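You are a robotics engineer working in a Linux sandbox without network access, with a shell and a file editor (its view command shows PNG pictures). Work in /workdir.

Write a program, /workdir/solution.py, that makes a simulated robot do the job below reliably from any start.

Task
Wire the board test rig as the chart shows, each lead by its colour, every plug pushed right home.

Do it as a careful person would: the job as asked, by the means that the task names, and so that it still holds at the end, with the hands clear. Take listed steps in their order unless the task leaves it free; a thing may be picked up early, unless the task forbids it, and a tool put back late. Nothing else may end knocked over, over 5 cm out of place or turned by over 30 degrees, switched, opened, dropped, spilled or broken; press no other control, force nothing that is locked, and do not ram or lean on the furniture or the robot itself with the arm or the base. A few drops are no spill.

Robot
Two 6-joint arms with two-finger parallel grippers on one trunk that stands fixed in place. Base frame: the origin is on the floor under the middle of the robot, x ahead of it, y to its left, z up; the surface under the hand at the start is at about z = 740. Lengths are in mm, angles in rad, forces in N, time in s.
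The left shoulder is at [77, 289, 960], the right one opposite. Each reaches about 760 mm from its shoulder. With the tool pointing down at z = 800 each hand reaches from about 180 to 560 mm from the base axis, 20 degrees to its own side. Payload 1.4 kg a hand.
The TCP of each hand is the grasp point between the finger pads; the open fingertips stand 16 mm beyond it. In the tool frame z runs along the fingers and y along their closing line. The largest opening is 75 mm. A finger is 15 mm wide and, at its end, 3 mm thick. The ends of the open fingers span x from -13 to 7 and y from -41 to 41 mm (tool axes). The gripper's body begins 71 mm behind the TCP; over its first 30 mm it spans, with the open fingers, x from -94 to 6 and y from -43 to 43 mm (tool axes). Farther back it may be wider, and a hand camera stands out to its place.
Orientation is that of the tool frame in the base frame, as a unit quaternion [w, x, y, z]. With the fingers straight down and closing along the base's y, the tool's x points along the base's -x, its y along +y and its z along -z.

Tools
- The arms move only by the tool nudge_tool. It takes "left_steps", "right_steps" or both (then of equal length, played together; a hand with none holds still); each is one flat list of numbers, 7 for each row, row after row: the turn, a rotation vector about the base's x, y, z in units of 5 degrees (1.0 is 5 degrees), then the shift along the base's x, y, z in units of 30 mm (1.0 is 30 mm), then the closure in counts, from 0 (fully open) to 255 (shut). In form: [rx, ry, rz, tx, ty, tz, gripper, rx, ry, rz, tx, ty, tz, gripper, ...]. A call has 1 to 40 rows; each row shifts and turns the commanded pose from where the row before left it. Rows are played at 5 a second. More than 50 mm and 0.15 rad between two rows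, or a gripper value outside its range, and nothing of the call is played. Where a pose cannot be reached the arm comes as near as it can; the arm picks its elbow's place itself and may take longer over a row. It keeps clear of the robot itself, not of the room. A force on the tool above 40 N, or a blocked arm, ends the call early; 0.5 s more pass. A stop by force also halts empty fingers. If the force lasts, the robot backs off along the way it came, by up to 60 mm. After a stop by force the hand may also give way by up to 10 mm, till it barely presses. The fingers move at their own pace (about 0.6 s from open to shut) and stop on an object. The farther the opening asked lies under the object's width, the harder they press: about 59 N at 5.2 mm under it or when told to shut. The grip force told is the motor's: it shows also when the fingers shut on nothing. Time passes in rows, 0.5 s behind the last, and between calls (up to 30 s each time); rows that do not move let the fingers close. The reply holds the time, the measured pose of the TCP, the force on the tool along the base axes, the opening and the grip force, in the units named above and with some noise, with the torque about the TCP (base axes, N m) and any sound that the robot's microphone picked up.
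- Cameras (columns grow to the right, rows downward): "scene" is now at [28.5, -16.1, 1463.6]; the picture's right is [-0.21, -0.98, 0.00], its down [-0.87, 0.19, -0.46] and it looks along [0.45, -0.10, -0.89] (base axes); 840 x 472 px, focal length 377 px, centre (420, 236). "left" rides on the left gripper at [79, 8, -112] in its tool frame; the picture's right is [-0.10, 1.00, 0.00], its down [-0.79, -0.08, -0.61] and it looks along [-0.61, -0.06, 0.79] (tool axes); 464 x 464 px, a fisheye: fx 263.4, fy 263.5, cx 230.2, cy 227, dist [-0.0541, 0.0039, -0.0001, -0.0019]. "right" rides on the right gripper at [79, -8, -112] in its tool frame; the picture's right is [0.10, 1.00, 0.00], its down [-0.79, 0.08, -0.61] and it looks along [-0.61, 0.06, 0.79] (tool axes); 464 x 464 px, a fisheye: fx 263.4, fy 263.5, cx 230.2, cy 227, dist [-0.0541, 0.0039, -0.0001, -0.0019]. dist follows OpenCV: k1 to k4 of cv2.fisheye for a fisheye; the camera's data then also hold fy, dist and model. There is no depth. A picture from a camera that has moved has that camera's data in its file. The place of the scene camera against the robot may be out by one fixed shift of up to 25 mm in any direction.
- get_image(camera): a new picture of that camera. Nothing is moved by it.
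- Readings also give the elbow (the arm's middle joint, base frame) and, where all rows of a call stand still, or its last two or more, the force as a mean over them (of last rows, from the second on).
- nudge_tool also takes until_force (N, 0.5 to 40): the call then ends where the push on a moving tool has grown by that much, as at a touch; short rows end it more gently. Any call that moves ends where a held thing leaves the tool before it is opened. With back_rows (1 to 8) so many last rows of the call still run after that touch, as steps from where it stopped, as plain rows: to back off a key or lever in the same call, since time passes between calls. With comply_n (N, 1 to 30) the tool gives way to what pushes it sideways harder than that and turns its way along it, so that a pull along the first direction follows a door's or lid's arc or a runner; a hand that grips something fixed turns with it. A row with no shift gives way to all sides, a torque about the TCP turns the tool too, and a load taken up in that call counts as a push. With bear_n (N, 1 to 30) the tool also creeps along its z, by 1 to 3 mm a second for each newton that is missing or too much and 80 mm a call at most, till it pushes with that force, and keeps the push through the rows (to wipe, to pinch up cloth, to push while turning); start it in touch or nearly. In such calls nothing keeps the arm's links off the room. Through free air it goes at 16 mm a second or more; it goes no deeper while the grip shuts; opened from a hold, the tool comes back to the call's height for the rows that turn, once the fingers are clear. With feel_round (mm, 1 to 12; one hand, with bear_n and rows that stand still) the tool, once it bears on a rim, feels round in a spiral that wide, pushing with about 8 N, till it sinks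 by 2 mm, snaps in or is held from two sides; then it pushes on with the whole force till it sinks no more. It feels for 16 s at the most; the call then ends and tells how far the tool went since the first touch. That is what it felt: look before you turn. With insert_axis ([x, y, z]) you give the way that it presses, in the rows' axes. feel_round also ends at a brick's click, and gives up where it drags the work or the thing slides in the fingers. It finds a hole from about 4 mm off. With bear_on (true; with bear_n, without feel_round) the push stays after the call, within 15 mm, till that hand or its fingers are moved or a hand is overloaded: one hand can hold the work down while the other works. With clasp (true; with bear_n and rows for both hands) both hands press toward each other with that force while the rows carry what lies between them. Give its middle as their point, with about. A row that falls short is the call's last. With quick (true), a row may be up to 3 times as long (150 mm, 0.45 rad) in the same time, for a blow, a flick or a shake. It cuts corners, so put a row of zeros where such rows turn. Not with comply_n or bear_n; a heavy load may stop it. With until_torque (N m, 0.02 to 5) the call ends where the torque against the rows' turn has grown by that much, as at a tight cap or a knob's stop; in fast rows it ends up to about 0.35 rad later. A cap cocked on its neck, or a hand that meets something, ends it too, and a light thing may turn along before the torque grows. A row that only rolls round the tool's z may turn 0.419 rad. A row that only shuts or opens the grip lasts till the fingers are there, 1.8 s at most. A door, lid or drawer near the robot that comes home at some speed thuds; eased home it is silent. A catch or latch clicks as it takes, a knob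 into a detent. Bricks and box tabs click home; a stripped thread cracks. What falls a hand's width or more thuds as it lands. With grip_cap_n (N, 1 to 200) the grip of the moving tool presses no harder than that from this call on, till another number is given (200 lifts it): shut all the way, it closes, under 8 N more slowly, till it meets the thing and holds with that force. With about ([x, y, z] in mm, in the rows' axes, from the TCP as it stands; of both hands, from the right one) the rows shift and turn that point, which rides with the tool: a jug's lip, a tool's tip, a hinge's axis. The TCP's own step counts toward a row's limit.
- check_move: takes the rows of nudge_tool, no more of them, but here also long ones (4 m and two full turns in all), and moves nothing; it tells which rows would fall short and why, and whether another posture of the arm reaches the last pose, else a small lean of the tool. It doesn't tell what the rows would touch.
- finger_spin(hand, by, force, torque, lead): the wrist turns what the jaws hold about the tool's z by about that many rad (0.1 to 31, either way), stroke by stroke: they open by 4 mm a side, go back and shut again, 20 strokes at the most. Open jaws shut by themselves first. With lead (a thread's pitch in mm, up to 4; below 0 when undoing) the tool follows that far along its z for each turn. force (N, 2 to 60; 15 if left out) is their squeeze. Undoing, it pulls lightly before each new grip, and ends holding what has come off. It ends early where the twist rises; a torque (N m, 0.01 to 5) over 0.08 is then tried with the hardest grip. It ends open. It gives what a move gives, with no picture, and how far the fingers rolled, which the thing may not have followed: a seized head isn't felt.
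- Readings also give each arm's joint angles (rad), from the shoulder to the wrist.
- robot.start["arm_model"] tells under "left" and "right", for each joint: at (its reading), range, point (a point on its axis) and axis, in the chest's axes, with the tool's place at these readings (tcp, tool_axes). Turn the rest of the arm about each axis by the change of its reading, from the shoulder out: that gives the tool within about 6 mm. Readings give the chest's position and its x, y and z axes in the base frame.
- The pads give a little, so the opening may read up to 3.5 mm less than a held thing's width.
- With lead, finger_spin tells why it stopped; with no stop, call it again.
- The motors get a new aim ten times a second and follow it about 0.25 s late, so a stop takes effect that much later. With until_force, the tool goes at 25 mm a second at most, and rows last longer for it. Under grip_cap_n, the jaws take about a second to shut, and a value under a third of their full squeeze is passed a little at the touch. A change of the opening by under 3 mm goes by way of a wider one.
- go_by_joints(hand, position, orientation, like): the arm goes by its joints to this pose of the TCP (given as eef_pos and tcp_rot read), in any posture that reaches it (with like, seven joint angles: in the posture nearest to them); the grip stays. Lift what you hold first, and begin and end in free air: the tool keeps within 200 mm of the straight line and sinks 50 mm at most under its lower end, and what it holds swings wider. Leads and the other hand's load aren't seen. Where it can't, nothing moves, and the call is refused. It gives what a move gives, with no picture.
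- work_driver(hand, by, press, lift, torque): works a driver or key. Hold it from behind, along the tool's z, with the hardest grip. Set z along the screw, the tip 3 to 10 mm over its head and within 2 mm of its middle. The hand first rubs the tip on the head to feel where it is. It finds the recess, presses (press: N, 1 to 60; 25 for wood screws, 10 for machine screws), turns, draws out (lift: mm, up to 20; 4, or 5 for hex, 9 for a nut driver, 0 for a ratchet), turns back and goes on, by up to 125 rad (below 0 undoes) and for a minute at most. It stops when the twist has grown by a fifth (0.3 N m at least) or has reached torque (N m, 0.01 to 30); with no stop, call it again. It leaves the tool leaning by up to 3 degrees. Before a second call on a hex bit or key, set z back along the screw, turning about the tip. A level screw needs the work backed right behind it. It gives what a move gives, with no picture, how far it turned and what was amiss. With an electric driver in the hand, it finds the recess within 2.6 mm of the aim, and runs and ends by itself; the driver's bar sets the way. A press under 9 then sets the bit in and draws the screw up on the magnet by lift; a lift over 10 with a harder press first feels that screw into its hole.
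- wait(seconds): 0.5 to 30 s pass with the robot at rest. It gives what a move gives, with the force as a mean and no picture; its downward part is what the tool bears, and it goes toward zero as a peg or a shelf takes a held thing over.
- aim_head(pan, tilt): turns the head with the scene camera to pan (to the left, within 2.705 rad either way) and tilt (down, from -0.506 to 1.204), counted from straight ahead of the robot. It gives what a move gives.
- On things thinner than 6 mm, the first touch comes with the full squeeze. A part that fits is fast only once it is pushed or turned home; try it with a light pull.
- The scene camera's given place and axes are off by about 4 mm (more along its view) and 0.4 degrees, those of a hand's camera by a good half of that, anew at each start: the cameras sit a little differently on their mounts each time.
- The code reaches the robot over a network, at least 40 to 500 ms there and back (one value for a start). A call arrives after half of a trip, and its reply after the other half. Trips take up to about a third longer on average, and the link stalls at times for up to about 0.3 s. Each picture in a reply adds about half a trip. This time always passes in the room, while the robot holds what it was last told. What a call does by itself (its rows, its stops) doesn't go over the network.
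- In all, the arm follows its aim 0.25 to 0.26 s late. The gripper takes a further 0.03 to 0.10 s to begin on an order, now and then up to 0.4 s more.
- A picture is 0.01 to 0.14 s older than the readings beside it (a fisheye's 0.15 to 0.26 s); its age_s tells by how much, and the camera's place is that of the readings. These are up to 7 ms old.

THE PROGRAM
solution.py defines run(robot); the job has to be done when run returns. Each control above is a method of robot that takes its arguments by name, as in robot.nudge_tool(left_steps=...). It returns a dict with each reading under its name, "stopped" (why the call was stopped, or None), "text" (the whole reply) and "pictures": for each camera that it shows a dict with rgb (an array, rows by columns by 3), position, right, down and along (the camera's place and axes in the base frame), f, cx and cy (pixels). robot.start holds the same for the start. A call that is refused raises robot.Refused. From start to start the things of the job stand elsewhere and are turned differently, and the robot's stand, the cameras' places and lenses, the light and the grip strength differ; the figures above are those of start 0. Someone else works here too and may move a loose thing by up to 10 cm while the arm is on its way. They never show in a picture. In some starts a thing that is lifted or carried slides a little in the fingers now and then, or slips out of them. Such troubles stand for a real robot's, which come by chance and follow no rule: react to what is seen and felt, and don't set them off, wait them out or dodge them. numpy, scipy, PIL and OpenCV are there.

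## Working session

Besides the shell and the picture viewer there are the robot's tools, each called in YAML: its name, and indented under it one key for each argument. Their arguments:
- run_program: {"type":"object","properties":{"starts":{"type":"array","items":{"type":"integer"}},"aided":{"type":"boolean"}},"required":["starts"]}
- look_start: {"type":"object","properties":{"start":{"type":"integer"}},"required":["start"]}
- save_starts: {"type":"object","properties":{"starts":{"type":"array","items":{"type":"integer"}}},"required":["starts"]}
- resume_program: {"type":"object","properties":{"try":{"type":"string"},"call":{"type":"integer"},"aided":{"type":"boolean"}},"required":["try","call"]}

Start 0 reads:
time_s: 0.0
left_eef_pos: [318.2, 105.7, 987.3]
left_tcp_rot: [0.004, 0.002, 1.0, -0.003]
left_wrist_force: [-0.7, 0.1, -0.5]
left_wrist_torque: [-0.03, -0.02, -0.02]
left_finger_gap: 75.1
left_grip_force: 0.1
left_joint angles: [0.571, 0.328, 0.0, 1.41, 1.393, 1.571, 0.569]
left_elbow: [148.9, 243.1, 1209.9]
right_eef_pos: [308.8, -125.9, 986.9]
right_tcp_rot: [-0.001, -0.001, 1.0, 0.002]
right_wrist_force: [-0.1, -0.5, -0.6]
right_wrist_torque: [-0.01, 0.0, 0.01]
right_finger_gap: 75.1
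right_grip_force: 0.2
right_joint angles: [0.536, 0.264, 0.0, 1.497, 1.381, 1.567, 0.534]
right_elbow: [136.0, -255.1, 1214.8]
chest position: [0.0, 0.0, 960.0]
chest axes: [[1.0, -0.0004, 0.0], [0.0004, 1.0, 0.0], [0.0, 0.0, 1.0]]
head pan, tilt: [-0.213, 1.087]
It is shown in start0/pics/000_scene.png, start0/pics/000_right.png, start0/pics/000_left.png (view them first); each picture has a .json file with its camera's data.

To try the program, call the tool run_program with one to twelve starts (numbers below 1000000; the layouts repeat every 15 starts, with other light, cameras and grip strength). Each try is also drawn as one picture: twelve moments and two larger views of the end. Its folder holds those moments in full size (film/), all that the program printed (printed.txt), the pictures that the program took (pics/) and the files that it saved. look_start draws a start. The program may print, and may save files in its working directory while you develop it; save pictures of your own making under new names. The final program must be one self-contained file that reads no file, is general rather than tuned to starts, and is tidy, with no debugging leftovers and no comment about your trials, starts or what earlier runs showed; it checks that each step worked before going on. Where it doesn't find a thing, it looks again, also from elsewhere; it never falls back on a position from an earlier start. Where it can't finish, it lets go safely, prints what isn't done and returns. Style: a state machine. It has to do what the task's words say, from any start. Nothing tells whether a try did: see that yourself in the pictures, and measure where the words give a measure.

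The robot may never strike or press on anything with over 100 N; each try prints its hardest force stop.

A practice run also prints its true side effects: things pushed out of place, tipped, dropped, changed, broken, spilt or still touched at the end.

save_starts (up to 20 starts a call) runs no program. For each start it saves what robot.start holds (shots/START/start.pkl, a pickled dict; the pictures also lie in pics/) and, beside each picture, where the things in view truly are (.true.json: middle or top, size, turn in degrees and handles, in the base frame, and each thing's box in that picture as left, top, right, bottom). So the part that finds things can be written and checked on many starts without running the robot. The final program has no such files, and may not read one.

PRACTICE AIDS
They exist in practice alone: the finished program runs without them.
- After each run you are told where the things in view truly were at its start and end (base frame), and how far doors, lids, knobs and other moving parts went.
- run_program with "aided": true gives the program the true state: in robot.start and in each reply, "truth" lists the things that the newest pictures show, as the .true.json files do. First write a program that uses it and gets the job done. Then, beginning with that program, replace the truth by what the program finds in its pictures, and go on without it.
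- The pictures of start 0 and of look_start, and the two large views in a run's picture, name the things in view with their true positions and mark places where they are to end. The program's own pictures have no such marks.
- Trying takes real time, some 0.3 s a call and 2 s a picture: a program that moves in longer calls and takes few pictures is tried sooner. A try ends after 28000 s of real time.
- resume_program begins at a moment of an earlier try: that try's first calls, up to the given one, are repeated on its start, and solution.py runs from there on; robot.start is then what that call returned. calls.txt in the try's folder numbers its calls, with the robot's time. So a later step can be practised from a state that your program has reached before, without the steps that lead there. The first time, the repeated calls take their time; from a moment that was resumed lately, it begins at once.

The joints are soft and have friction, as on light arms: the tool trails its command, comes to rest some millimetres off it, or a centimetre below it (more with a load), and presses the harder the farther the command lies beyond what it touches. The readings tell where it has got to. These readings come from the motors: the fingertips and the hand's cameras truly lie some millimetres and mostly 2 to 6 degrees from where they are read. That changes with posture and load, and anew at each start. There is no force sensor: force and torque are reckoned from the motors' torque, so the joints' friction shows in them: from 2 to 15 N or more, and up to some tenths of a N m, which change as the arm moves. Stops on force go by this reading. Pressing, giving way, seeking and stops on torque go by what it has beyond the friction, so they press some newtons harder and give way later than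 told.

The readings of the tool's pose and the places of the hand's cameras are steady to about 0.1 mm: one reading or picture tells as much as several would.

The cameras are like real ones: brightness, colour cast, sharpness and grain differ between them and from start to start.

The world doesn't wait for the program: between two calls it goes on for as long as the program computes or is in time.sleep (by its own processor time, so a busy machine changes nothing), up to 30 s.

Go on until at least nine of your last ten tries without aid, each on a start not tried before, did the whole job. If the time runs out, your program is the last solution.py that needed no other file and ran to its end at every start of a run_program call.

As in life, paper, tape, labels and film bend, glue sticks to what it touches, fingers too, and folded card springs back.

```bash
cd /workdir; ls -laR . | head -50; cat start0/pics/*.json; nproc; free -g; python3 -V; pip list 2>/dev/null
```

```text
.:
total 16
drwxr-xr-x  4 agent agent 4096 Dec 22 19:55 .
drwxr-xr-x 22 root  root  4096 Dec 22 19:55 ..
drwxr-xr-x  2 agent agent 4096 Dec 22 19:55 pics
drwxr-xr-x  3 agent agent 4096 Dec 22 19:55 start0

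./pics:
total 8
drwxr-xr-x 2 agent agent 4096 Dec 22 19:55 .
drwxr-xr-x 4 agent agent 4096 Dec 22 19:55 ..

./start0:
total 12
drwxr-xr-x 3 agent agent 4096 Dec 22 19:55 .
drwxr-xr-x 4 agent agent 4096 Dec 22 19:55 ..
drwxr-xr-x 2 agent agent 4096 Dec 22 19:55 pics

./start0/pics:
total 1224
drwxr-xr-x 2 agent agent   4096 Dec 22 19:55 .
drwxr-xr-x 3 agent agent   4096 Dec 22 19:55 ..
-rw-r--r-- 1 agent agent    276 Jan  1  1970 000_left.json
-rw-r--r-- 1 agent agent 323760 Jan  1  1970 000_left.png
-rw-r--r-- 1 agent agent    275 Jan  1  1970 000_right.json
-rw-r--r-- 1 agent agent 361269 Jan  1  1970 000_right.png
-rw-r--r-- 1 agent agent    195 Jan  1  1970 000_scene.json
-rw-r--r-- 1 agent agent 538761 Jan  1  1970 000_scene.png
{"position": [238.1, 115.5, 1098.3], "right": [0.1011, 0.9949, -0.0051], "down": [0.7815, -0.0763, 0.6192], "along": [0.6156, -0.0666, -0.7852], "f": 263.4, "cx": 230.2, "cy": 227.0, "fy": 263.5, "dist": [-0.0541, 0.0039, -0.0001, -0.0019], "model": "fisheye", "age_s": 0.215}{"position": [229.5, -133.5, 1098.8], "right": [-0.0979, 0.9952, 0.0038], "down": [0.7881, 0.0752, 0.6109], "along": [0.6077, 0.0628, -0.7917], "f": 263.4, "cx": 230.2, "cy": 227.0, "fy": 263.5, "dist": [-0.0541, 0.0039, -0.0001, -0.0019], "model": "fisheye", "age_s": 0.225}{"position": [28.5, -16.1, 1463.6], "right": [-0.2119, -0.9773, 0.0], "down": [-0.8654, 0.1876, -0.4646], "along": [0.4541, -0.0984, -0.8855], "f": 376.6, "cx": 420.0, "cy": 236.0, "age_s": 0.04}2
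               total        used        free      shared  buff/cache   available
Mem:               3           0           3           0           0           3
Swap:              0           0           0
Python 3.13.15
```

View /workdir/start0/pics/000_scene.png

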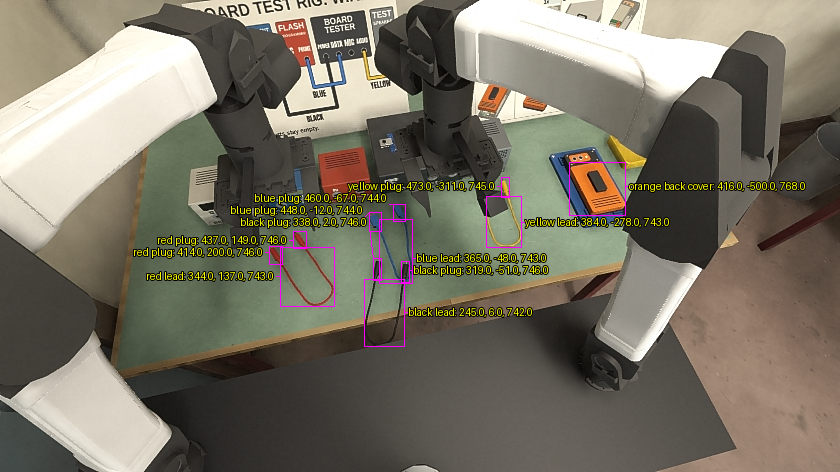

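View /workdir/start0/pics/000_right.png

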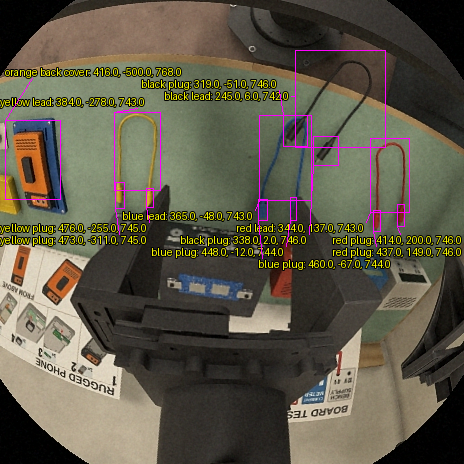

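View /workdir/start0/pics/000_left.png

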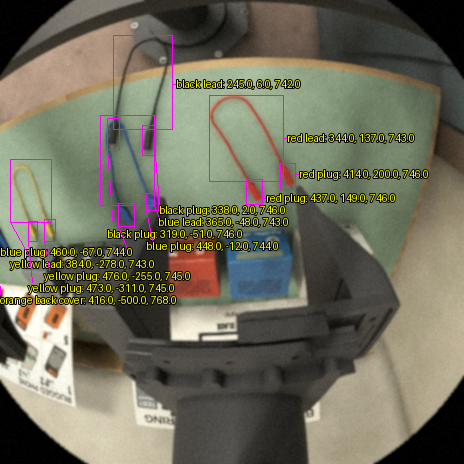

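save_starts:
  starts: [0,1,2,3,4,5,6,7,8,9,10,11,12,13,14]

```text
shots/0: start.pkl, pics/000_scene.true.json, pics/000_right.true.json, pics/000_left.true.json
shots/1: start.pkl, pics/000_scene.true.json, pics/000_right.true.json, pics/000_left.true.json
shots/2: start.pkl, pics/000_scene.true.json, pics/000_right.true.json, pics/000_left.true.json
shots/3: start.pkl, pics/000_scene.true.json, pics/000_right.true.json, pics/000_left.true.json
shots/4: start.pkl, pics/000_scene.true.json, pics/000_right.true.json, pics/000_left.true.json
shots/5: start.pkl, pics/000_scene.true.json, pics/000_right.true.json, pics/000_left.true.json
shots/6: start.pkl, pics/000_scene.true.json, pics/000_right.true.json, pics/000_left.true.json
shots/7: start.pkl, pics/000_scene.true.json, pics/000_right.true.json, pics/000_left.true.json
shots/8: start.pkl, pics/000_scene.true.json, pics/000_right.true.json, pics/000_left.true.json
shots/9: start.pkl, pics/000_scene.true.json, pics/000_right.true.json, pics/000_left.true.json
shots/10: start.pkl, pics/000_scene.true.json, pics/000_right.true.json, pics/000_left.true.json
shots/11: start.pkl, pics/000_scene.true.json, pics/000_right.true.json, pics/000_left.true.json
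shots/12: start.pkl, pics/000_scene.true.json, pics/000_right.true.json, pics/000_left.true.json
shots/13: start.pkl, pics/000_scene.true.json, pics/000_right.true.json, pics/000_left.true.json
shots/14: start.pkl, pics/000_scene.true.json, pics/000_right.true.json, pics/000_left.true.json
```

look_start:
  start: 1

```text
time_s: 0.0
left_eef_pos: [263.7, 69.9, 988.5]
left_tcp_rot: [0.0, 0.002, 1.0, -0.004]
left_wrist_force: [-0.6, 0.1, 0.1]
left_wrist_torque: [0.0, 0.03, -0.02]
left_finger_gap: 75.0
left_grip_force: 0.0
left_joint angles: [0.745, 0.248, 0.0, 1.511, 1.377, 1.566, 0.742]
left_elbow: [121.8, 241.8, 1216.1]
right_eef_pos: [289.7, -166.6, 987.7]
right_tcp_rot: [0.0, 0.001, 1.0, 0.004]
right_wrist_force: [0.7, -0.1, -0.4]
right_wrist_torque: [0.01, -0.01, -0.01]
right_finger_gap: 75.0
right_grip_force: 0.0
right_joint angles: [0.45, 0.12, 0.0, 1.667, 1.351, 1.566, 0.452]
right_elbow: [106.2, -278.0, 1222.0]
chest position: [-0.1, 0.0, 959.9]
chest axes: [[1.0, -0.0004, 0.0], [0.0004, 1.0, 0.0], [0.0, 0.0, 1.0]]
head pan, tilt: [-0.134, 1.056]
pictures: runs/002_start1/pics/000_scene.png, runs/002_start1/pics/000_right.png, runs/002_start1/pics/000_left.png
```

```bash
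cd /workdir; mkdir -p v; python3 -c "
import cv2,numpy as np
for k,g in enumerate([range(0,6),range(6,12),range(12,15)]):
    ims=[cv2.imread(f'shots/{i}/pics/000_scene.png') for i in g]
    while len(ims)%2: ims.append(ims[0]*0)
    cv2.imwrite(f'v/m{k}.png',np.vstack([np.hstack(ims[i:i+2]) for i in range(0,len(ims),2)]))
"
```

```text
(no output)
```

View /workdir/v/m0.png

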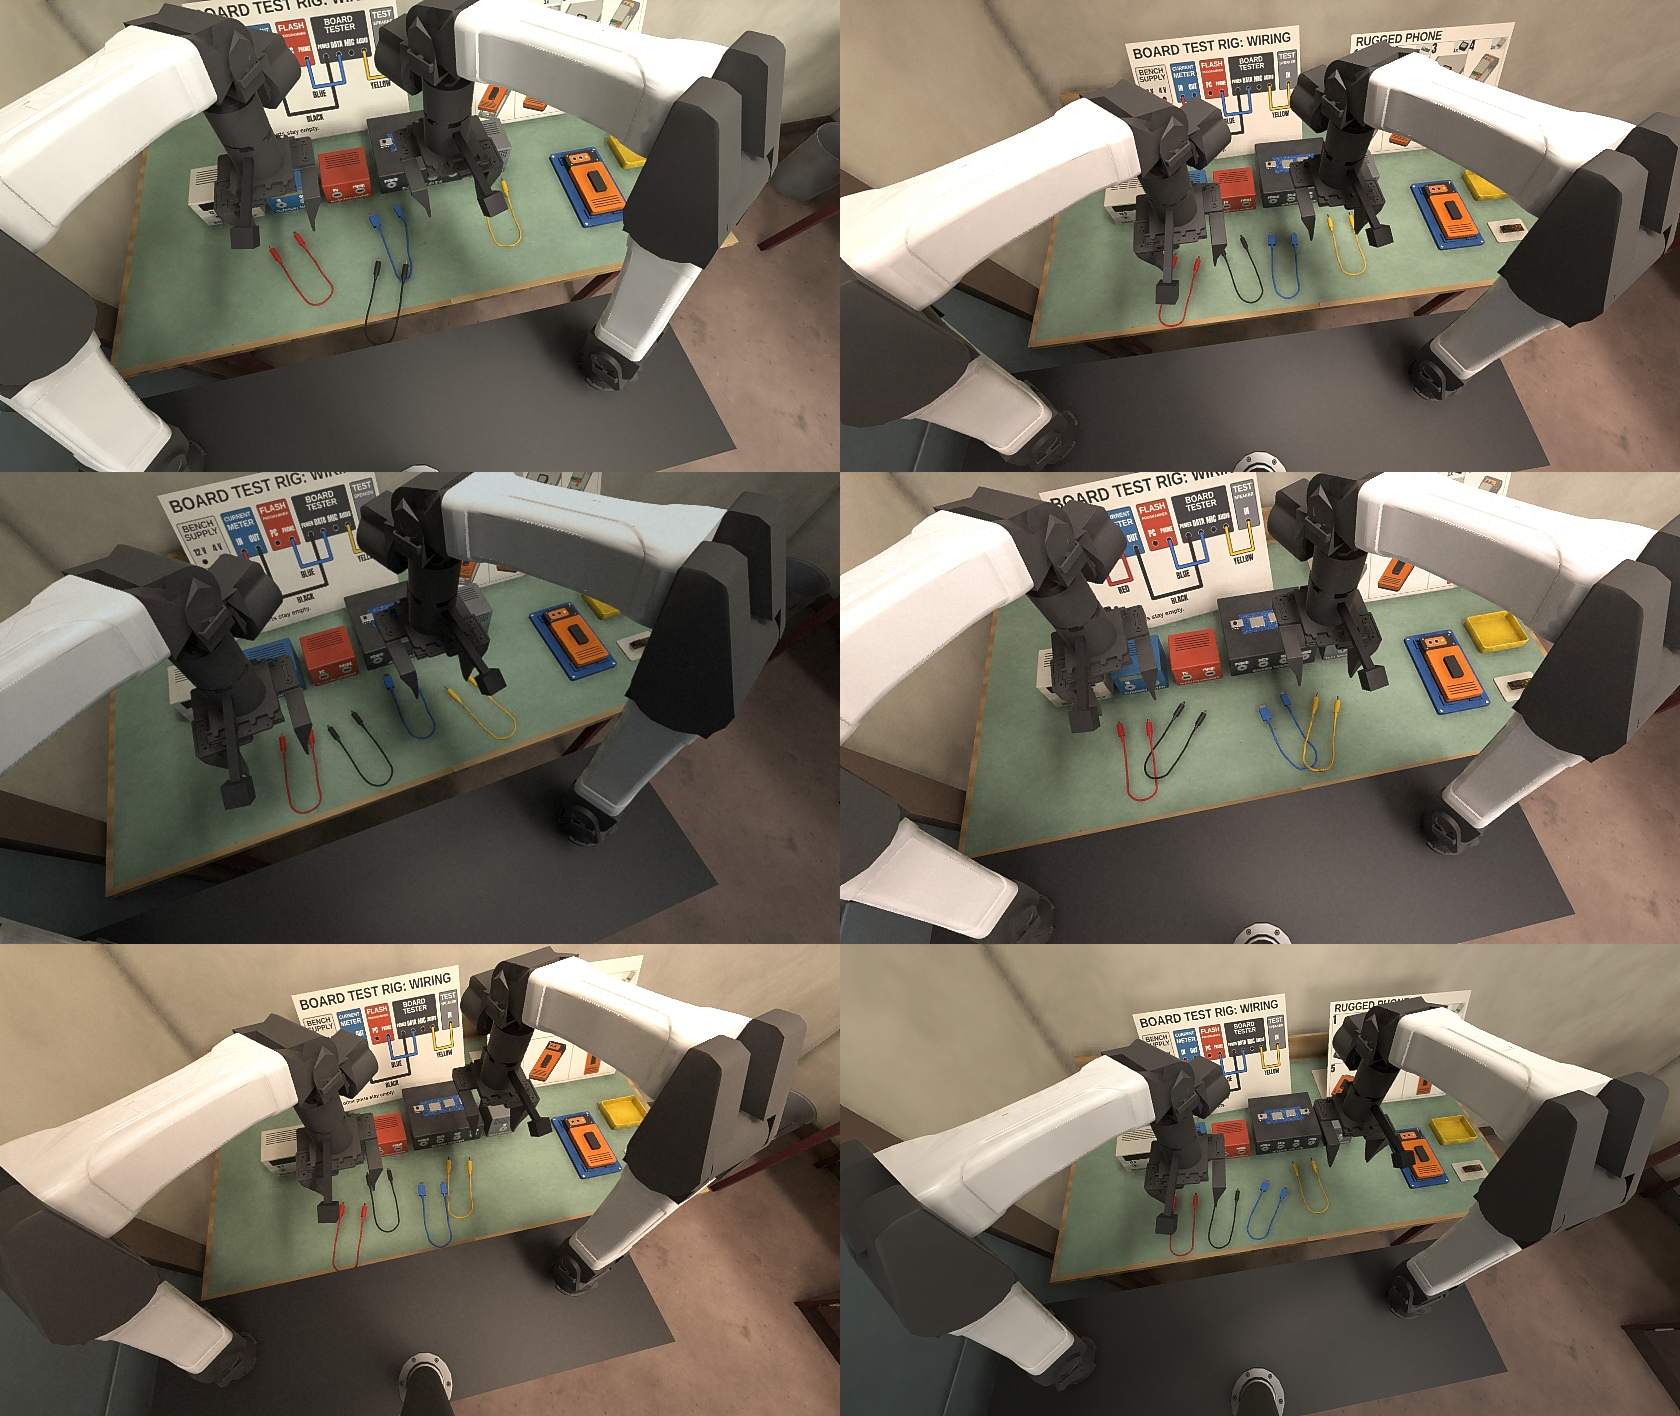

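View /workdir/v/m1.png

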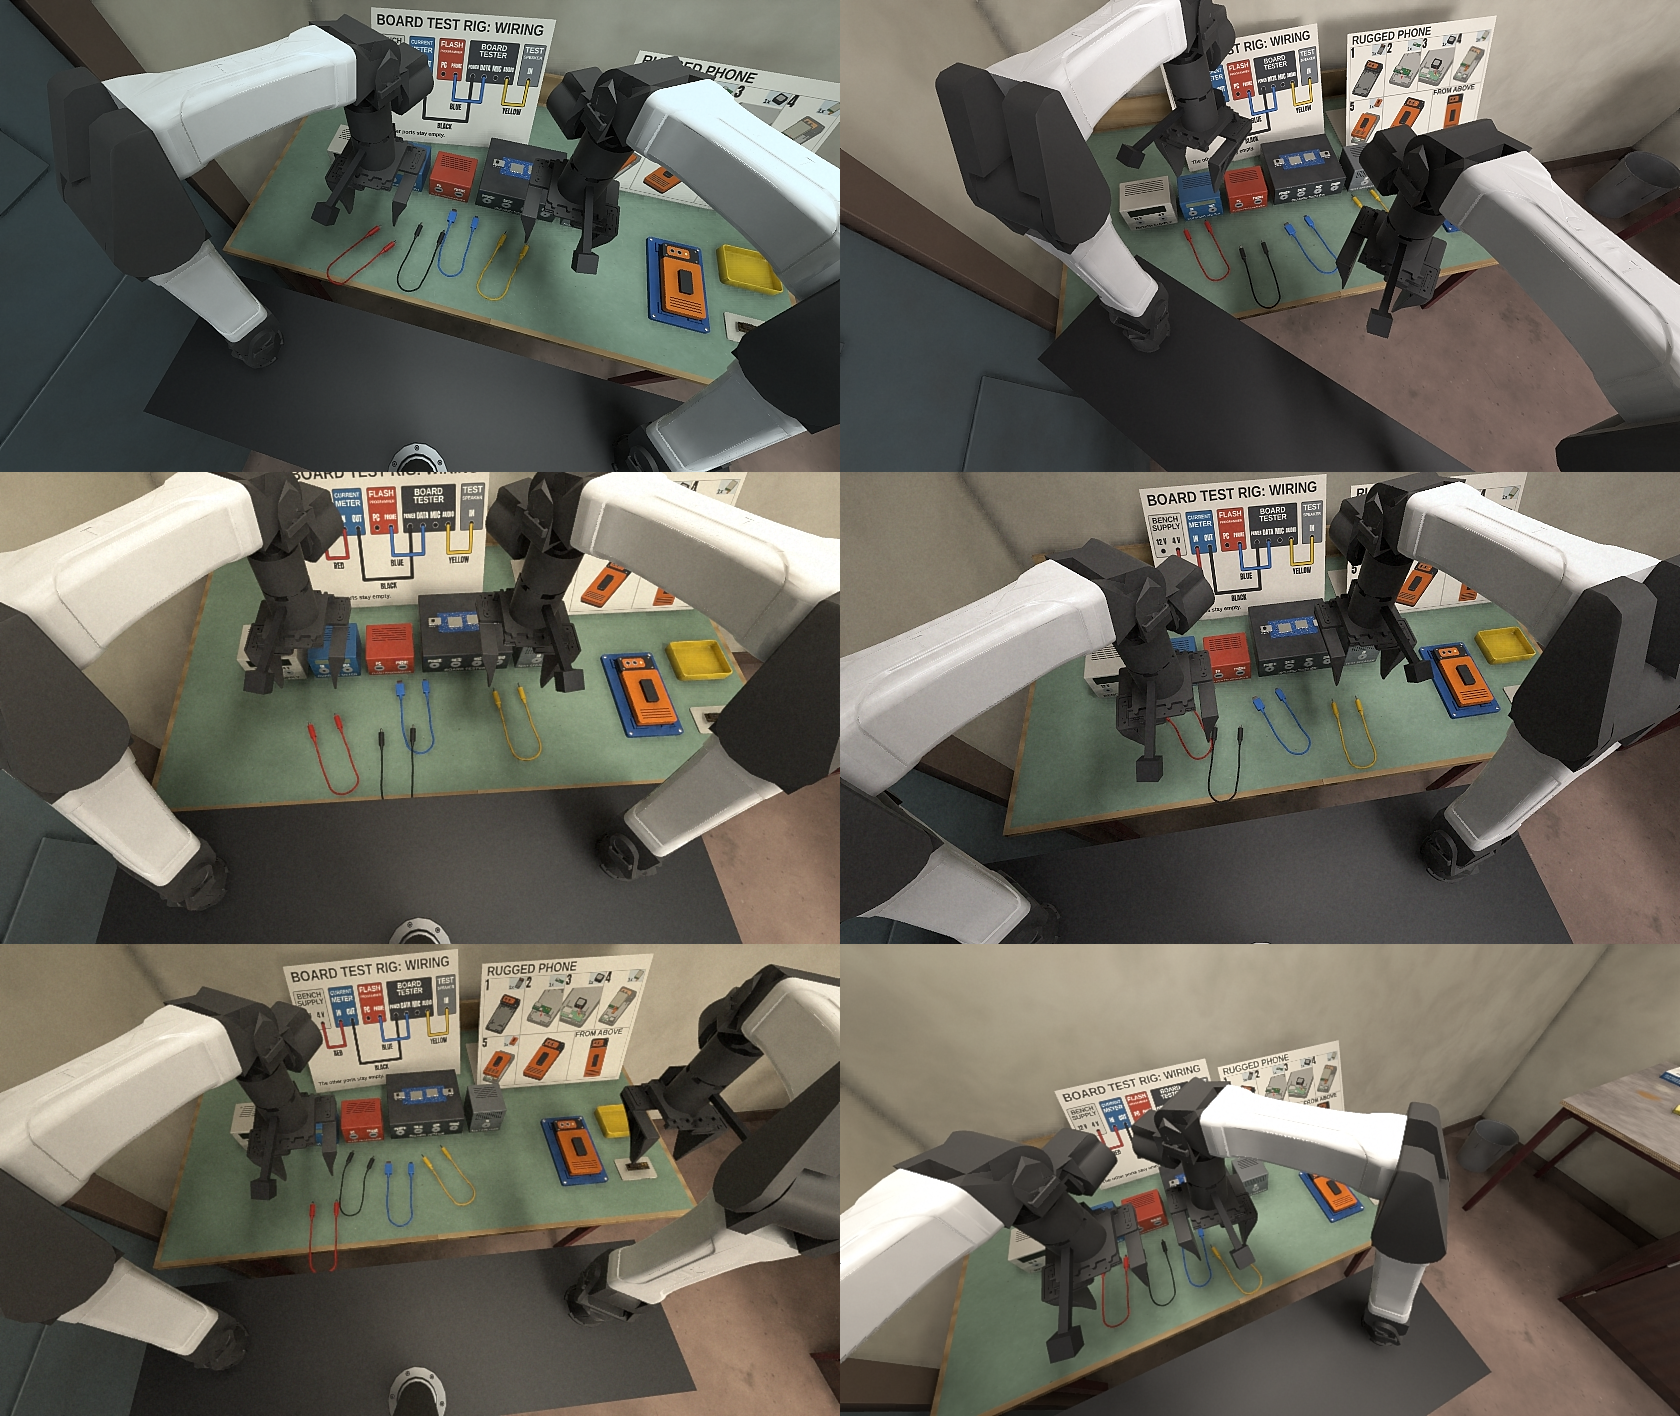

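View /workdir/v/m2.png

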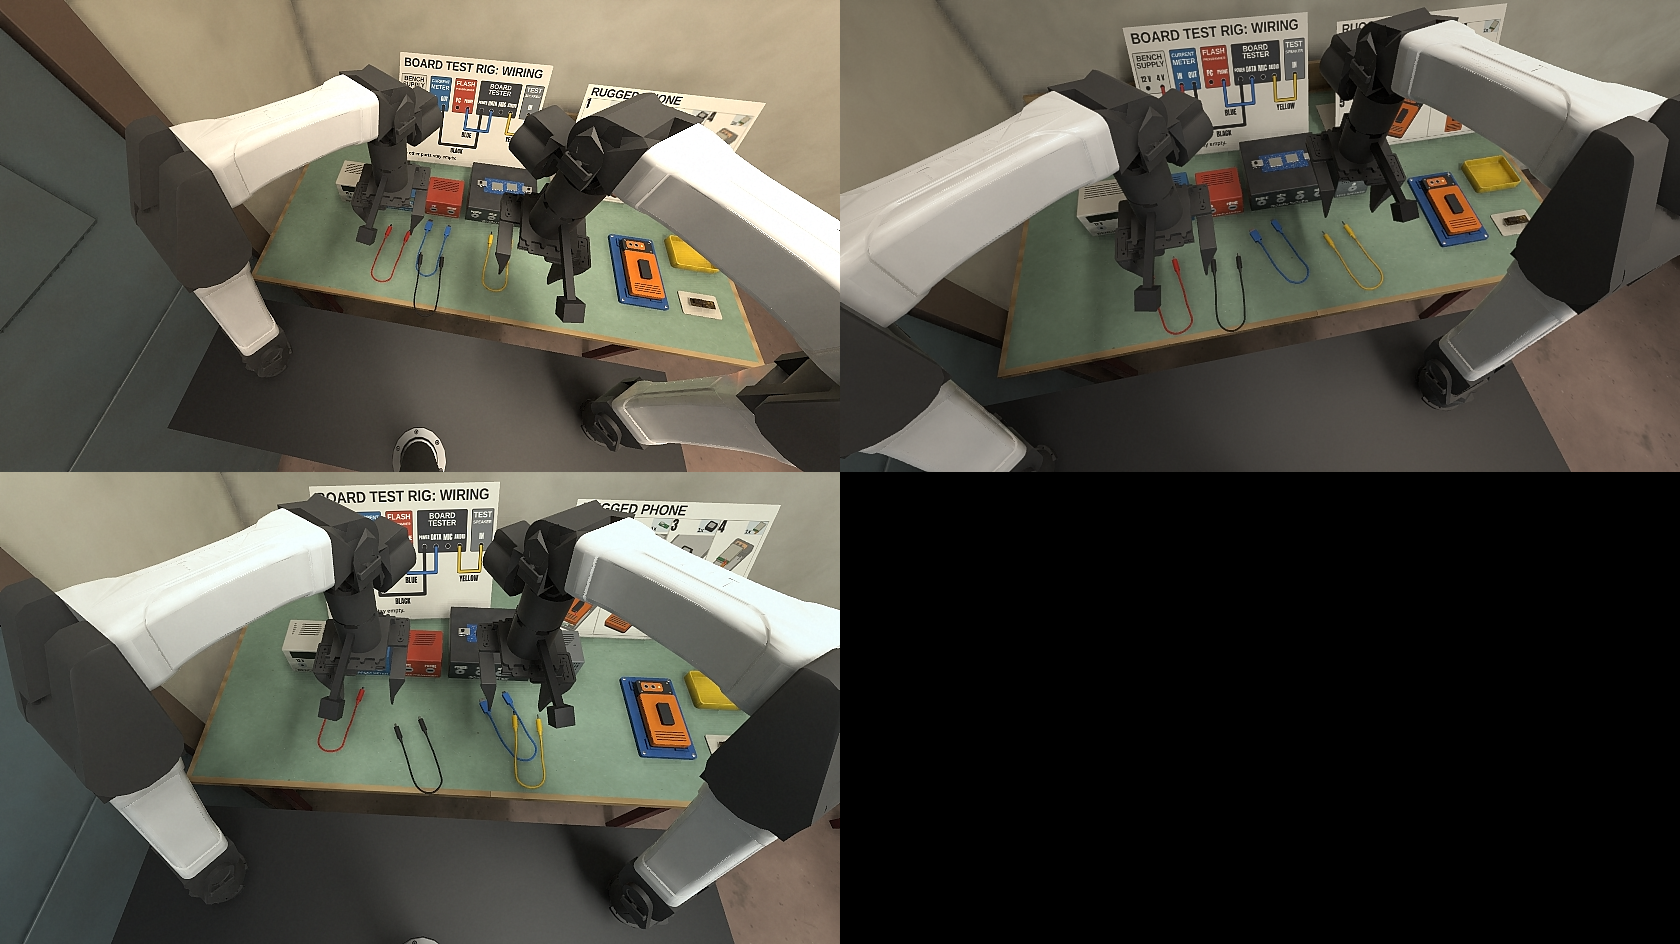

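```bash
cd /workdir; python3 -c "
import json,pickle
for i in range(15):
    seen={}
    for c in ['scene','left','right']:
        for t in json.load(open(f'shots/{i}/pics/000_{c}.true.json'))['things']:
            if 'lead' in t['name']: continue
            seen[(t['name'],tuple(t['centre']))]=t
    d=pickle.load(open(f'shots/{i}/start.pkl','rb'))
    print(i,d['left_eef_pos'],d['right_eef_pos'],d['pictures']['scene']['f'],d['pictures']['left']['f'],d['chest position'])
    print('   ',' | '.join(f\"{k[0][:3]} {[int(x) for x in k[1]]} y{int(t['yaw'])} t{t['tilt']} {int(t['size'][0])}\" for k,t in sorted(seen.items())))
"
```

```text
0 [318.2, 105.7, 987.3] [308.8, -125.9, 986.9] 376.6 263.4 [0.0, 0.0, 960.0]
    bla [319, -51, 746] y-110 t89 12 | bla [338, 2, 746] y-109 t90 12 | blu [448, -12, 744] y-77 t90 18 | blu [460, -67, 744] y-77 t90 14 | ora [416, -500, 768] y-90 t0 76 | red [414, 200, 746] y-66 t90 12 | red [437, 149, 746] y-66 t90 12 | yel [473, -311, 745] y-93 t90 11 | yel [476, -255, 745] y-93 t90 11
1 [263.7, 69.9, 988.5] [289.7, -166.6, 987.7] 327.3 263.4 [-0.1, 0.0, 959.9]
    bla [404, 28, 746] y-76 t90 12 | bla [418, -26, 746] y-76 t90 12 | blu [409, -149, 744] y-97 t90 14 | blu [417, -94, 744] y-97 t90 18 | red [373, 91, 746] y-106 t90 12 | red [389, 145, 746] y-106 t90 12 | yel [446, -304, 745] y-91 t90 11 | yel [447, -248, 745] y-91 t90 11
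2 [261.2, 81.0, 987.7] [292.4, -160.4, 987.5] 383.5 263.4 [-0.0, -0.0, 960.1]
    bla [392, 21, 746] y-73 t90 12 | bla [408, -32, 746] y-73 t90 12 | blu [466, -176, 744] y-90 t90 14 | blu [468, -120, 744] y-90 t90 18 | red [400, 66, 746] y-96 t90 12 | red [405, 121, 746] y-96 t90 12 | yel [394, -237, 745] y-71 t90 11 | yel [412, -290, 745] y-71 t90 11
3 [307.4, 127.8, 987.8] [291.5, -162.9, 987.0] 376.7 263.4 [0.1, -0.1, 960.1]
    bla [374, 43, 746] y-127 t90 12 | bla [403, 84, 746] y-127 t90 12 | blu [359, -90, 744] y-81 t90 18 | blu [382, -139, 744] y-81 t90 14 | ora [366, -500, 768] y-90 t0 76 | red [373, 148, 746] y-88 t88 12 | red [382, 205, 746] y-82 t90 12 | rug [385, -500, 759] y-90 t0 76 | yel [346, -241, 745] y-113 t90 11 | yel [363, -199, 746] y-115 t89 11
4 [266.4, 62.0, 988.0] [329.7, -216.6, 987.6] 301.4 263.4 [0.3, -0.2, 960.0]
    bla [401, 48, 746] y-88 t90 12 | bla [403, -8, 746] y-88 t90 12 | blu [334, -136, 744] y-97 t90 14 | blu [342, -81, 744] y-97 t90 18 | ora [366, -550, 768] y-90 t0 76 | red [317, 72, 746] y-106 t90 12 | red [332, 126, 746] y-106 t90 12 | rug [385, -550, 759] y-90 t0 76 | yel [386, -220, 745] y-105 t90 11 | yel [400, -166, 745] y-105 t90 11
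5 [266.4, 63.3, 988.3] [313.0, -241.3, 987.4] 289.2 263.4 [0.1, 0.2, 959.9]
    bla [389, -14, 746] y-104 t90 12 | bla [403, 41, 746] y-104 t90 12 | blu [375, -139, 744] y-122 t90 14 | blu [405, -92, 744] y-122 t90 18 | ora [416, -550, 768] y-90 t0 76 | red [392, 100, 746] y-97 t90 12 | red [399, 155, 746] y-97 t90 12 | rug [435, -550, 759] y-90 t0 76 | yel [450, -189, 745] y-87 t90 11 | yel [453, -245, 745] y-87 t90 11
6 [288.6, 169.9, 987.8] [313.4, -115.8, 986.9] 345.0 263.4 [-0.1, -0.0, 959.9]
    bla [399, 71, 746] y-96 t90 12 | bla [405, 127, 746] y-96 t90 12 | blu [460, 3, 744] y-92 t90 14 | blu [463, 59, 744] y-92 t90 18 | ora [416, -450, 768] y-90 t0 76 | red [345, 181, 746] y-122 t90 12 | red [375, 228, 746] y-122 t90 12 | rug [435, -450, 759] y-90 t0 76 | yel [421, -121, 745] y-105 t90 11 | yel [436, -67, 745] y-105 t90 11
7 [286.3, 342.2, 1029.0] [271.6, 7.7, 987.4] 330.3 263.4 [-0.0, -0.1, 960.1]
    bla [328, 290, 746] y-41 t90 12 | bla [370, 253, 746] y-41 t90 12 | blu [450, 227, 744] y-30 t90 18 | blu [498, 198, 744] y-30 t90 14 | red [297, 436, 746] y-31 t90 12 | red [345, 407, 746] y-31 t90 12 | yel [623, 122, 745] y-32 t90 11 | yel [670, 93, 745] y-32 t90 11
8 [308.2, 130.4, 987.8] [295.3, -158.6, 987.0] 369.2 263.4 [-0.0, -0.2, 960.1]
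    bla [310, 56, 746] y-90 t90 12 | bla [315, -7, 746] y-95 t90 12 | blu [422, 15, 744] y-88 t90 18 | blu [425, -41, 744] y-87 t90 14 | ora [366, -500, 768] y-90 t0 76 | red [335, 198, 746] y-71 t90 12 | red [352, 145, 746] y-71 t90 12 | rug [385, -500, 759] y-90 t0 76 | yel [392, -190, 745] y-83 t90 11 | yel [399, -246, 745] y-83 t90 11
9 [263.9, 72.0, 988.3] [328.4, -219.4, 987.3] 360.0 263.4 [-0.1, -0.0, 959.9]
    bla [371, -23, 746] y-100 t90 12 | bla [381, 32, 746] y-101 t90 12 | blu [439, -75, 744] y-72 t90 18 | blu [455, -128, 744] y-72 t90 14 | ora [416, -550, 768] y-90 t0 76 | red [449, 142, 746] y-53 t90 12 | red [483, 97, 746] y-53 t90 12 | rug [435, -550, 759] y-90 t0 76 | yel [401, -298, 745] y-91 t90 11 | yel [402, -242, 745] y-91 t90 11
10 [298.8, 148.0, 987.8] [269.1, -448.9, 985.8] 323.3 263.4 [-0.1, -0.1, 959.8]
    bla [445, 70, 746] y-114 t90 12 | bla [467, 121, 746] y-114 t90 12 | blu [418, -30, 744] y-95 t90 14 | blu [424, 26, 744] y-95 t90 18 | boa [365, -590, 746] y-90 t0 90 | bur [365, -590, 756] y-90 t0 56 | ora [416, -450, 768] y-90 t0 76 | red [331, 154, 746] y-91 t90 12 | red [332, 209, 746] y-91 t90 12 | rug [435, -450, 759] y-90 t0 76 | yel [436, -72, 745] y-65 t90 11 | yel [459, -123, 745] y-65 t90 11
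11 [250.6, 106.1, 1024.8] [264.5, -67.6, 1013.5] 287.0 263.4 [-0.2, -0.2, 960.0]
    bla [450, 115, 746] y-89 t90 12 | bla [451, 59, 746] y-89 t90 12 | blu [455, -44, 744] y-95 t90 14 | blu [462, 12, 744] y-95 t90 18 | red [446, 159, 746] y-96 t90 12 | red [452, 214, 746] y-96 t90 12 | yel [383, -63, 745] y-77 t90 11 | yel [396, -117, 745] y-77 t90 11
12 [310.5, 120.7, 987.5] [240.0, -128.3, 1033.0] 292.1 263.4 [0.0, -0.1, 960.0]
    bla [363, 69, 746] y-87 t90 12 | bla [365, 12, 746] y-88 t90 12 | blu [463, 8, 744] y-98 t90 14 | blu [472, 64, 744] y-98 t90 18 | red [426, 118, 746] y-99 t90 12 | red [435, 173, 746] y-99 t90 12 | yel [454, -169, 745] y-95 t90 11 | yel [459, -114, 745] y-95 t90 11
13 [267.5, 58.6, 988.0] [326.6, -220.1, 987.3] 352.7 263.4 [-0.1, 0.1, 960.1]
    bla [383, -35, 746] y-93 t90 12 | bla [385, 21, 746] y-93 t90 12 | blu [443, -84, 744] y-70 t90 18 | blu [460, -137, 744] y-70 t90 14 | ora [416, -550, 768] y-90 t0 76 | red [392, 157, 746] y-80 t90 12 | red [402, 102, 746] y-80 t90 12 | rug [435, -550, 759] y-90 t0 76 | yel [403, -245, 745] y-73 t90 11 | yel [419, -299, 745] y-73 t90 11
14 [314.5, 109.5, 987.2] [309.2, -124.6, 987.1] 359.6 263.4 [0.2, 0.0, 960.0]
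    bla [364, 70, 746] y-68 t90 12 | bla [385, 18, 746] y-68 t90 12 | blu [438, -122, 744] y-68 t90 18 | blu [462, -174, 744] y-65 t90 14 | ora [416, -500, 768] y-90 t0 76 | red [454, 165, 746] y-101 t90 12 | red [464, 220, 746] y-101 t90 12 | yel [399, -237, 745] y-89 t90 11 | yel [405, -185, 746] y-90 t89 11
```

```bash
cd /workdir; mkdir -p dev; cat > dev/base.py <<'EOF'
import numpy as np, cv2, pickle, time
from scipy.spatial.transform import Rotation as Rot
np.set_printoptions(precision=2, suppress=True, linewidth=200)
DOWN = np.array([[-1.,0,0],[0,1,0],[0,0,-1]])
def quat2R(q): return Rot.from_quat([q[1],q[2],q[3],q[0]]).as_matrix()
def orient(yaw=0,pitch=0,roll=0):
    return Rot.from_euler('ZYX',[yaw,-pitch,roll],degrees=True).as_matrix()@DOWN
class X:
    def __init__(s,robot):
        s.r=robot; s.last=robot.start; s.log=[]
        s.cmd={h:s.pose(h) for h in ('left','right')}
        s.g={h:(0 if s.last[h+'_finger_gap']>70 else 255) for h in ('left','right')}
    def pose(s,h): return np.array(s.last[h+'_eef_pos']),quat2R(s.last[h+'_tcp_rot'])
    def rows(s,h,p,R,g,step=25,astep=.1,n=None):
        p0,R0=s.cmd[h]
        dp=np.array(p,float)-p0; dr=Rot.from_matrix(R@R0.T).as_rotvec()
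        n=n or int(max(1,np.ceil(np.linalg.norm(dp)/step),np.ceil(np.linalg.norm(dr)/astep)))
        return [[*(dr/n/np.radians(5)),*(dp/n/30),g] for _ in range(n)]
    def go(s,h,p=None,R=None,g=None,step=25,hold=0,n=None,quiet=False,**kw):
        p=s.cmd[h][0] if p is None else np.array(p,float); R=s.cmd[h][1] if R is None else R
        g=s.g[h] if g is None else g
        rows=s.rows(h,p,R,g,step,n=n)+[[0]*6+[g]]*hold
        t=time.time()
        s.last=s.r.nudge_tool(**{h+'_steps':[float(v) for r in rows for v in r]},**kw)
        s.cmd[h]=(p,R); s.g[h]=g
        pm,Rm=s.pose(h)
        if not quiet: print(f"go {h} t={s.last['time_s']} cmd{p} err{pm-p} rot{np.degrees(Rot.from_matrix(Rm@R.T).as_rotvec())} F{s.last[h+'_wrist_force']} gap{s.last[h+'_finger_gap']} stop={s.last['stopped']} pics={list(s.last.get('pictures',{}))} rt={time.time()-t:.1f}")
        return s.last
    def pic(s,c,tag=''):
        r=s.r.get_image(camera=c)
        s.log.append(dict(tag=tag,cam=c,pic=r['pictures'][c],reply={k:v for k,v in r.items() if k!='pictures'},last={k:v for k,v in s.last.items() if k!='pictures'},cmd=dict(s.cmd)))
        return r
    def save(s): pickle.dump(s.log,open('log.pkl','wb'))
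EOF
cat dev/base.py > solution.py; cat >> solution.py <<'EOF'
def run(robot):
    x=X(robot)
    r=x.go('left',[250,380,1000],orient())
    print(r['text']); print(r.keys())
    x.go('right',[250,-380,1000],orient())
    r=x.pic('scene'); print(r['text']); print(r.keys()); print(r.get('truth'))
    for y in [240,140,40]:
        x.go('left',[450,y,830],orient(0,0),hold=2); x.pic('left')
        x.go('left',[450,y,790],orient(0,30),hold=2); x.pic('left')
    x.go('left',[250,380,1000],orient())
    for y in [-40,-140,-240]:
        x.go('right',[450,y,830],orient(0,0),hold=2); x.pic('right')
        x.go('right',[450,y,790],orient(0,30),hold=2); x.pic('right')
    x.go('right',[250,-380,1000],orient())
    x.save()
EOF
```

```text
(no output)
```

run_program:
  starts: [0]
  aided: true

```text
start 0: the program ran to its end; ended at 45 s after 29 calls; force stops 0; side effects: none; picture: runs/003_start0/film.png
truly, at the start (base frame, mm): red lead middle [344.0, 137.0, 743.0]; red plug middle [414.0, 200.0, 746.0], turned -66.0 degrees; red plug middle [437.0, 149.0, 746.0], turned -66.0 degrees; black lead middle [245.0, 6.0, 742.0]; black plug middle [338.0, 2.0, 746.0], turned -109.0 degrees; black plug middle [319.0, -51.0, 746.0], turned -110.0 degrees; blue lead middle [365.0, -48.0, 743.0]; blue plug middle [448.0, -12.0, 744.0], turned -77.0 degrees; blue plug middle [460.0, -67.0, 744.0], turned -77.0 degrees; yellow lead middle [384.0, -278.0, 743.0]; yellow plug middle [476.0, -255.0, 745.0], turned -93.0 degrees; yellow plug middle [473.0, -311.0, 745.0], turned -93.0 degrees; orange back cover middle [416.0, -500.0, 768.0], turned -90.0 degrees
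truly, at the end (base frame, mm): red lead middle [344.0, 137.0, 743.0]; red plug middle [414.0, 200.0, 746.0], turned -66.0 degrees; red plug middle [437.0, 149.0, 746.0], turned -66.0 degrees; black lead middle [245.0, 6.0, 742.0]; black plug middle [338.0, 2.0, 746.0], turned -109.0 degrees; black plug middle [319.0, -51.0, 746.0], turned -110.0 degrees; blue lead middle [365.0, -48.0, 743.0]; blue plug middle [448.0, -12.0, 744.0], turned -77.0 degrees; blue plug middle [460.0, -67.0, 744.0], turned -77.0 degrees; yellow lead middle [384.0, -278.0, 743.0]; yellow plug middle [476.0, -255.0, 745.0], turned -93.0 degrees; yellow plug middle [473.0, -311.0, 745.0], turned -93.0 degrees; orange back cover middle [416.0, -500.0, 768.0], turned -90.0 degrees; rugged phone middle [435.0, -500.0, 759.0], turned -90.0 degrees; burnt port board middle [365.0, -640.0, 756.0], turned -90.0 degrees; board rest middle [365.0, -640.0, 746.0], turned -90.0 degrees
, -311.0, 745.0], 'size': [11.0, 11.0, 52.0], 'yaw': -93.0, 'tilt': 90, 'foot_top_z': [740.0, 751.0]}, {'name': 'orange back cover', 'centre': [416.0, -500.0, 768.0], 'size': [76.0, 122.0, 22.0], 'yaw': -90.0, 'tilt': 0, 'foot_top_z': [757.0, 780.0]}, {'name': 'rugged phone', 'centre': [435.0, -500.0, 759.0], 'size': [76.0, 160.0, 19.0], 'yaw': -90.0, 'tilt': 0, 'foot_top_z': [750.0, 769.0]}, {'name': 'burnt port board', 'centre': [365.0, -640.0, 756.0], 'size': [56.0, 20.0, 8.0], 'yaw': -90.0, 'tilt': 0, 'foot_top_z': [752.0, 760.0]}, {'name': 'board rest', 'centre': [365.0, -640.0, 746.0], 'size': [90.0, 60.0, 12.0], 'yaw': -90.0, 'tilt': 0, 'foot_top_z': [740.0, 752.0]}]
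go left t=9.3 cmd[450. 240. 830.] err[ 1.6 -0.8  2.4] rot[-0.23 -0.57 -0.34] F[-2.9, 0.7, -0.1] gap75.1 stop=None pics=[] rt=2.8
go left t=11.6 cmd[450. 240. 790.] err[ 0.3  1.  -2.5] rot[-0.03  0.34  0.11] F[2.3, -1.3, -0.8] gap75.1 stop=None pics=[] rt=1.8
go left t=13.9 cmd[450. 140. 830.] err[1.7 0.8 1.8] rot[ 0.23 -0.57 -0.23] F[-3.7, 2.1, -1.5] gap75.1 stop=None pics=[] rt=1.9
go left t=16.2 cmd[450. 140. 790.] err[ 0.2  1.4 -3. ] rot[0.02 0.34 0.36] F[2.0, -0.7, -0.1] gap75.1 stop=None pics=[] rt=1.8
go left t=18.5 cmd[450.  40. 830.] err[-0.3  2.1 -2.7] rot[ 0.46  0.34 -0.23] F[-8.1, 4.5, -0.9] gap75.1 stop=None pics=[] rt=1.8
go left t=20.8 cmd[450.  40. 790.] err[-1.4  0.8 -4.6] rot[0.13 0.68 0.39] F[1.7, -1.3, 0.7] gap75.1 stop=None pics=[] rt=2.0
go left t=25.1 cmd[ 250.  380. 1000.] err[-0.2 -0.4  1.3] rot[-0.11 -0.11  0.11] F[-4.5, -3.7, -4.0] gap75.1 stop=None pics=[] rt=3.5
go right t=29.7 cmd[450. -40. 830.] err[2.1 0.  3.5] rot[ 0.46 -0.23  0.23] F[-0.7, -1.5, -0.7] gap75.1 stop=None pics=[] rt=4.5
go right t=32.0 cmd[450. -40. 790.] err[ 0.1  0.1 -1.3] rot[-0.11  0.45 -0.03] F[2.7, 1.1, 0.0] gap75.1 stop=None pics=[] rt=1.8
go right t=34.3 cmd[ 450. -140.  830.] err[-1.1  0.5  3.1] rot[ 0.   -0.34 -0.34] F[-2.9, -0.6, -0.8] gap75.1 stop=None pics=[] rt=2.0
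go right t=36.6 cmd[ 450. -140.  790.] err[-0.2  0.  -1.9] rot[-0.03  0.71  0.11] F[1.9, 1.2, -0.7] gap75.1 stop=None pics=[] rt=1.9
go right t=38.9 cmd[ 450. -240.  830.] err[-0.8  0.   2.3] rot[-0.23 -0.46 -0.11] F[-1.9, 0.5, 1.0] gap75.1 stop=None pics=[] rt=2.1
go right t=41.2 cmd[ 450. -240.  790.] err[-0.2  0.  -0.3] rot[0.  0.2 0. ] F[2.8, 0.3, 0.1] gap75.1 stop=None pics=[] rt=1.9
go right t=44.5 cmd[ 250. -380. 1000.] err[-0.3  1.5 -0.9] rot[0.23 0.34 0.11] F[2.2, 0.5, 1.0] gap75.1 stop=None pics=[] rt=2.9
```

```bash
cd /workdir; ls -R runs/003_start0 | head -70; head -c 3000 runs/003_start0/printed.txt; cat runs/003_start0/calls.txt | cut -c1-200 | head -8
cat > dev/mont.py <<'EOF'
import sys,cv2,numpy as np
def mont(ims,cols,out,scale=1,labels=None):
    ims=[cv2.resize(i,None,fx=scale,fy=scale,interpolation=cv2.INTER_CUBIC) if scale!=1 else i.copy() for i in ims]
    h=max(i.shape[0] for i in ims); w=max(i.shape[1] for i in ims)
    rows=(len(ims)+cols-1)//cols
    M=np.zeros((rows*h,cols*w,3),np.uint8)
    for k,i in enumerate(ims):
        if i.ndim==2: i=cv2.cvtColor(i,cv2.COLOR_GRAY2BGR)
        if labels: cv2.putText(i,str(labels[k]),(3,14),0,.45,(0,255,255),1,cv2.LINE_AA)
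        M[k//cols*h:k//cols*h+i.shape[0],k%cols*w:k%cols*w+i.shape[1]]=i
    cv2.imwrite(out,M)
if __name__=='__main__':
    out,cols,scale,*fs=sys.argv[1:]
    mont([cv2.imread(f) for f in fs],int(cols),out,float(scale),[f.split('/')[-1][:-4] for f in fs])
EOF
python3 dev/mont.py v/a.png 4 1 runs/003_start0/pics/0{0[4-9],[1-9]?}_*.png 2>/dev/null || echo fail
```

```text
runs/003_start0:
calls.txt
film
film.png
log.pkl
pics
printed.txt
solution.py

runs/003_start0/film:
00_0s.png
01_6s.png
02_6s.png
03_6s.png
04_12s.png
05_18s.png
06_25s.png
07_32s.png
08_39s.png
09_39s.png
10_45s.png
11_45s.png

runs/003_start0/pics:
000_left.json
000_left.png
000_right.json
000_right.png
000_scene.json
000_scene.png
004_scene.json
004_scene.png
006_left.json
006_left.png
009_left.json
009_left.png
011_left.json
011_left.png
013_left.json
013_left.png
016_left.json
016_left.png
018_left.json
018_left.png
022_right.json
022_right.png
025_right.json
025_right.png
027_right.json
027_right.png
029_right.json
029_right.png
032_right.json
032_right.png
034_right.json
034_right.png
go left t=3.0 cmd[ 250.  380. 1000.] err[-0.1  1.8 -0.4] rot[ 0.46  0.34 -0.23] F[-3.5, -2.1, -3.9] gap75.1 stop=None pics=[] rt=2.4
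time_s: 3.0
left_eef_pos: [249.9, 381.8, 999.6]
left_tcp_rot: [-0.003, 0.002, 1.0, 0.004]
left_wrist_force: [-3.5, -2.1, -3.9]
left_wrist_torque: [0.05, 0.0, 0.07]
left_finger_gap: 75.1
left_grip_force: 0.1
left_joint angles: [-0.33, -0.089, 0.0, 1.833, 1.4, 1.581, -0.333]
left_elbow: [56.9, 299.0, 1222.9]
right_eef_pos: [308.9, -125.8, 986.9]
right_tcp_rot: [-0.001, -0.001, 1.0, 0.002]
right_wrist_force: [1.1, -0.2, -0.5]
right_wrist_torque: [-0.04, 0.0, 0.03]
right_finger_gap: 75.1
right_grip_force: 0.1
right_joint angles: [0.534, 0.264, 0.0, 1.497, 1.381, 1.567, 0.534]
right_elbow: [136.0, -255.1, 1214.8]
left joints allow a turn about the tool's z of: [1.745, -2.618]
chest position: [0.0, 0.0, 960.0]
chest axes: [[1.0, 0.0, 0.0], [0.0, 1.0, 0.0], [0.0, 0.0, 1.0]]
head pan, tilt: [-0.213, 1.087]
dict_keys(['stopped', 'text', 'time_s', 'left_eef_pos', 'left_tcp_rot', 'left_wrist_force', 'left_wrist_torque', 'left_finger_gap', 'left_grip_force', 'left_joint angles', 'left_elbow', 'right_eef_pos', 'right_tcp_rot', 'right_wrist_force', 'right_wrist_torque', 'right_finger_gap', 'right_grip_force', 'right_joint angles', 'right_elbow', "left joints allow a turn about the tool's z of", 'chest position', 'chest axes', 'head pan, tilt', 'truth', 'pictures'])
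go right t=5.8 cmd[ 250. -380. 1000.] err[ 0.9 -2.4 -1.8] rot[-0.57  0.23  0.  ] F[0.1, 1.8, -0.2] gap75.1 stop=None pics=[] rt=2.5
taken
dict_keys(['stopped', 'text', 'taken', 'truth', 'pictures'])
[{'name': 'red lead', 'centre': [344.0, 137.0, 743.0], 'corners': [[309.0, 96.0, 742.0], [417.0, 140.0, 746.0], [394.0, 191.0, 746.0], [292.0, 133.0, 742.0]], 'top_z': 746.0}, {'name': 'red plug', 'centre': [414.0, 200.0, 746.0], 'size': [12.0, 12.0, 48.0], 'yaw': -66.0, 'tilt': 90, 'foot_top_z': [740.0, 752.0]}, {'name': 'red plug', 'centre': [437.0, 149.0, 746.0], 'size': [12.0, 12.0, 48.0], 'yaw': -66.0, 'tilt': 90, 'foot_top_z': [740.0, 752.0]}, {'name': 'black lead', 'centre': [245.0, 6.0, 742.0], 'corners': [[299.0, -43.0, 747.0], [317.0, 9.0, 746.0], [203.0, 40.0, 741.0], [193.0, 6.0, 740.0]], 'top_z': 747.0}, {'name': 'black plug', 'centre': [338.0, 2.0, 746.0], 'size': [12.0, 12.0, 48.0], 'yaw': -109.0, 'tilt': 90, 'foot_top_z': [740.0, 752.0]}, {'name': 'black plug', 'centre': [319.0, -51.0, 746.0], 'size': [12.0, 12.0, 48.0], 'yaw': -110.0, 'tilt': 89, 'foot_top_z': [740.0, 753.0]}, {'name': 'blue lead', 'centre': [365.0, -48.0, 743.0], 'corners': [[308.0, -59.0, 742.0], [440.0, -71.0, 744.0], [427.0, -17.0, 744.0], [302.0, -42.0, 742.0]], 'top_z': 744.0}, {'name': 'blue plug', 'centre': [448.0, -12.0, 744.0], 'size': [18.0, 9.0, 47.0], 'yaw': -77.0, 'tilt': 90, 'foot_top_z': [740.0, 749.0]}, {'name': 'blue plug', 'centre': [460.0, -67.0, 744.0], 'size': [14.0, 9.0, 44.0], 'yaw': -77.0, 'tilt': 90, 'foot_top_z': [740.0, 749.0]}, {'name': 'yellow lead', 'centre': 1 3.0 s nudge_tool
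2 5.8 s nudge_tool
3 5.8 s get_image
4 9.3 s nudge_tool
5 9.4 s get_image
6 11.6 s nudge_tool
7 11.7 s get_image
8 13.9 s nudge_tool
```

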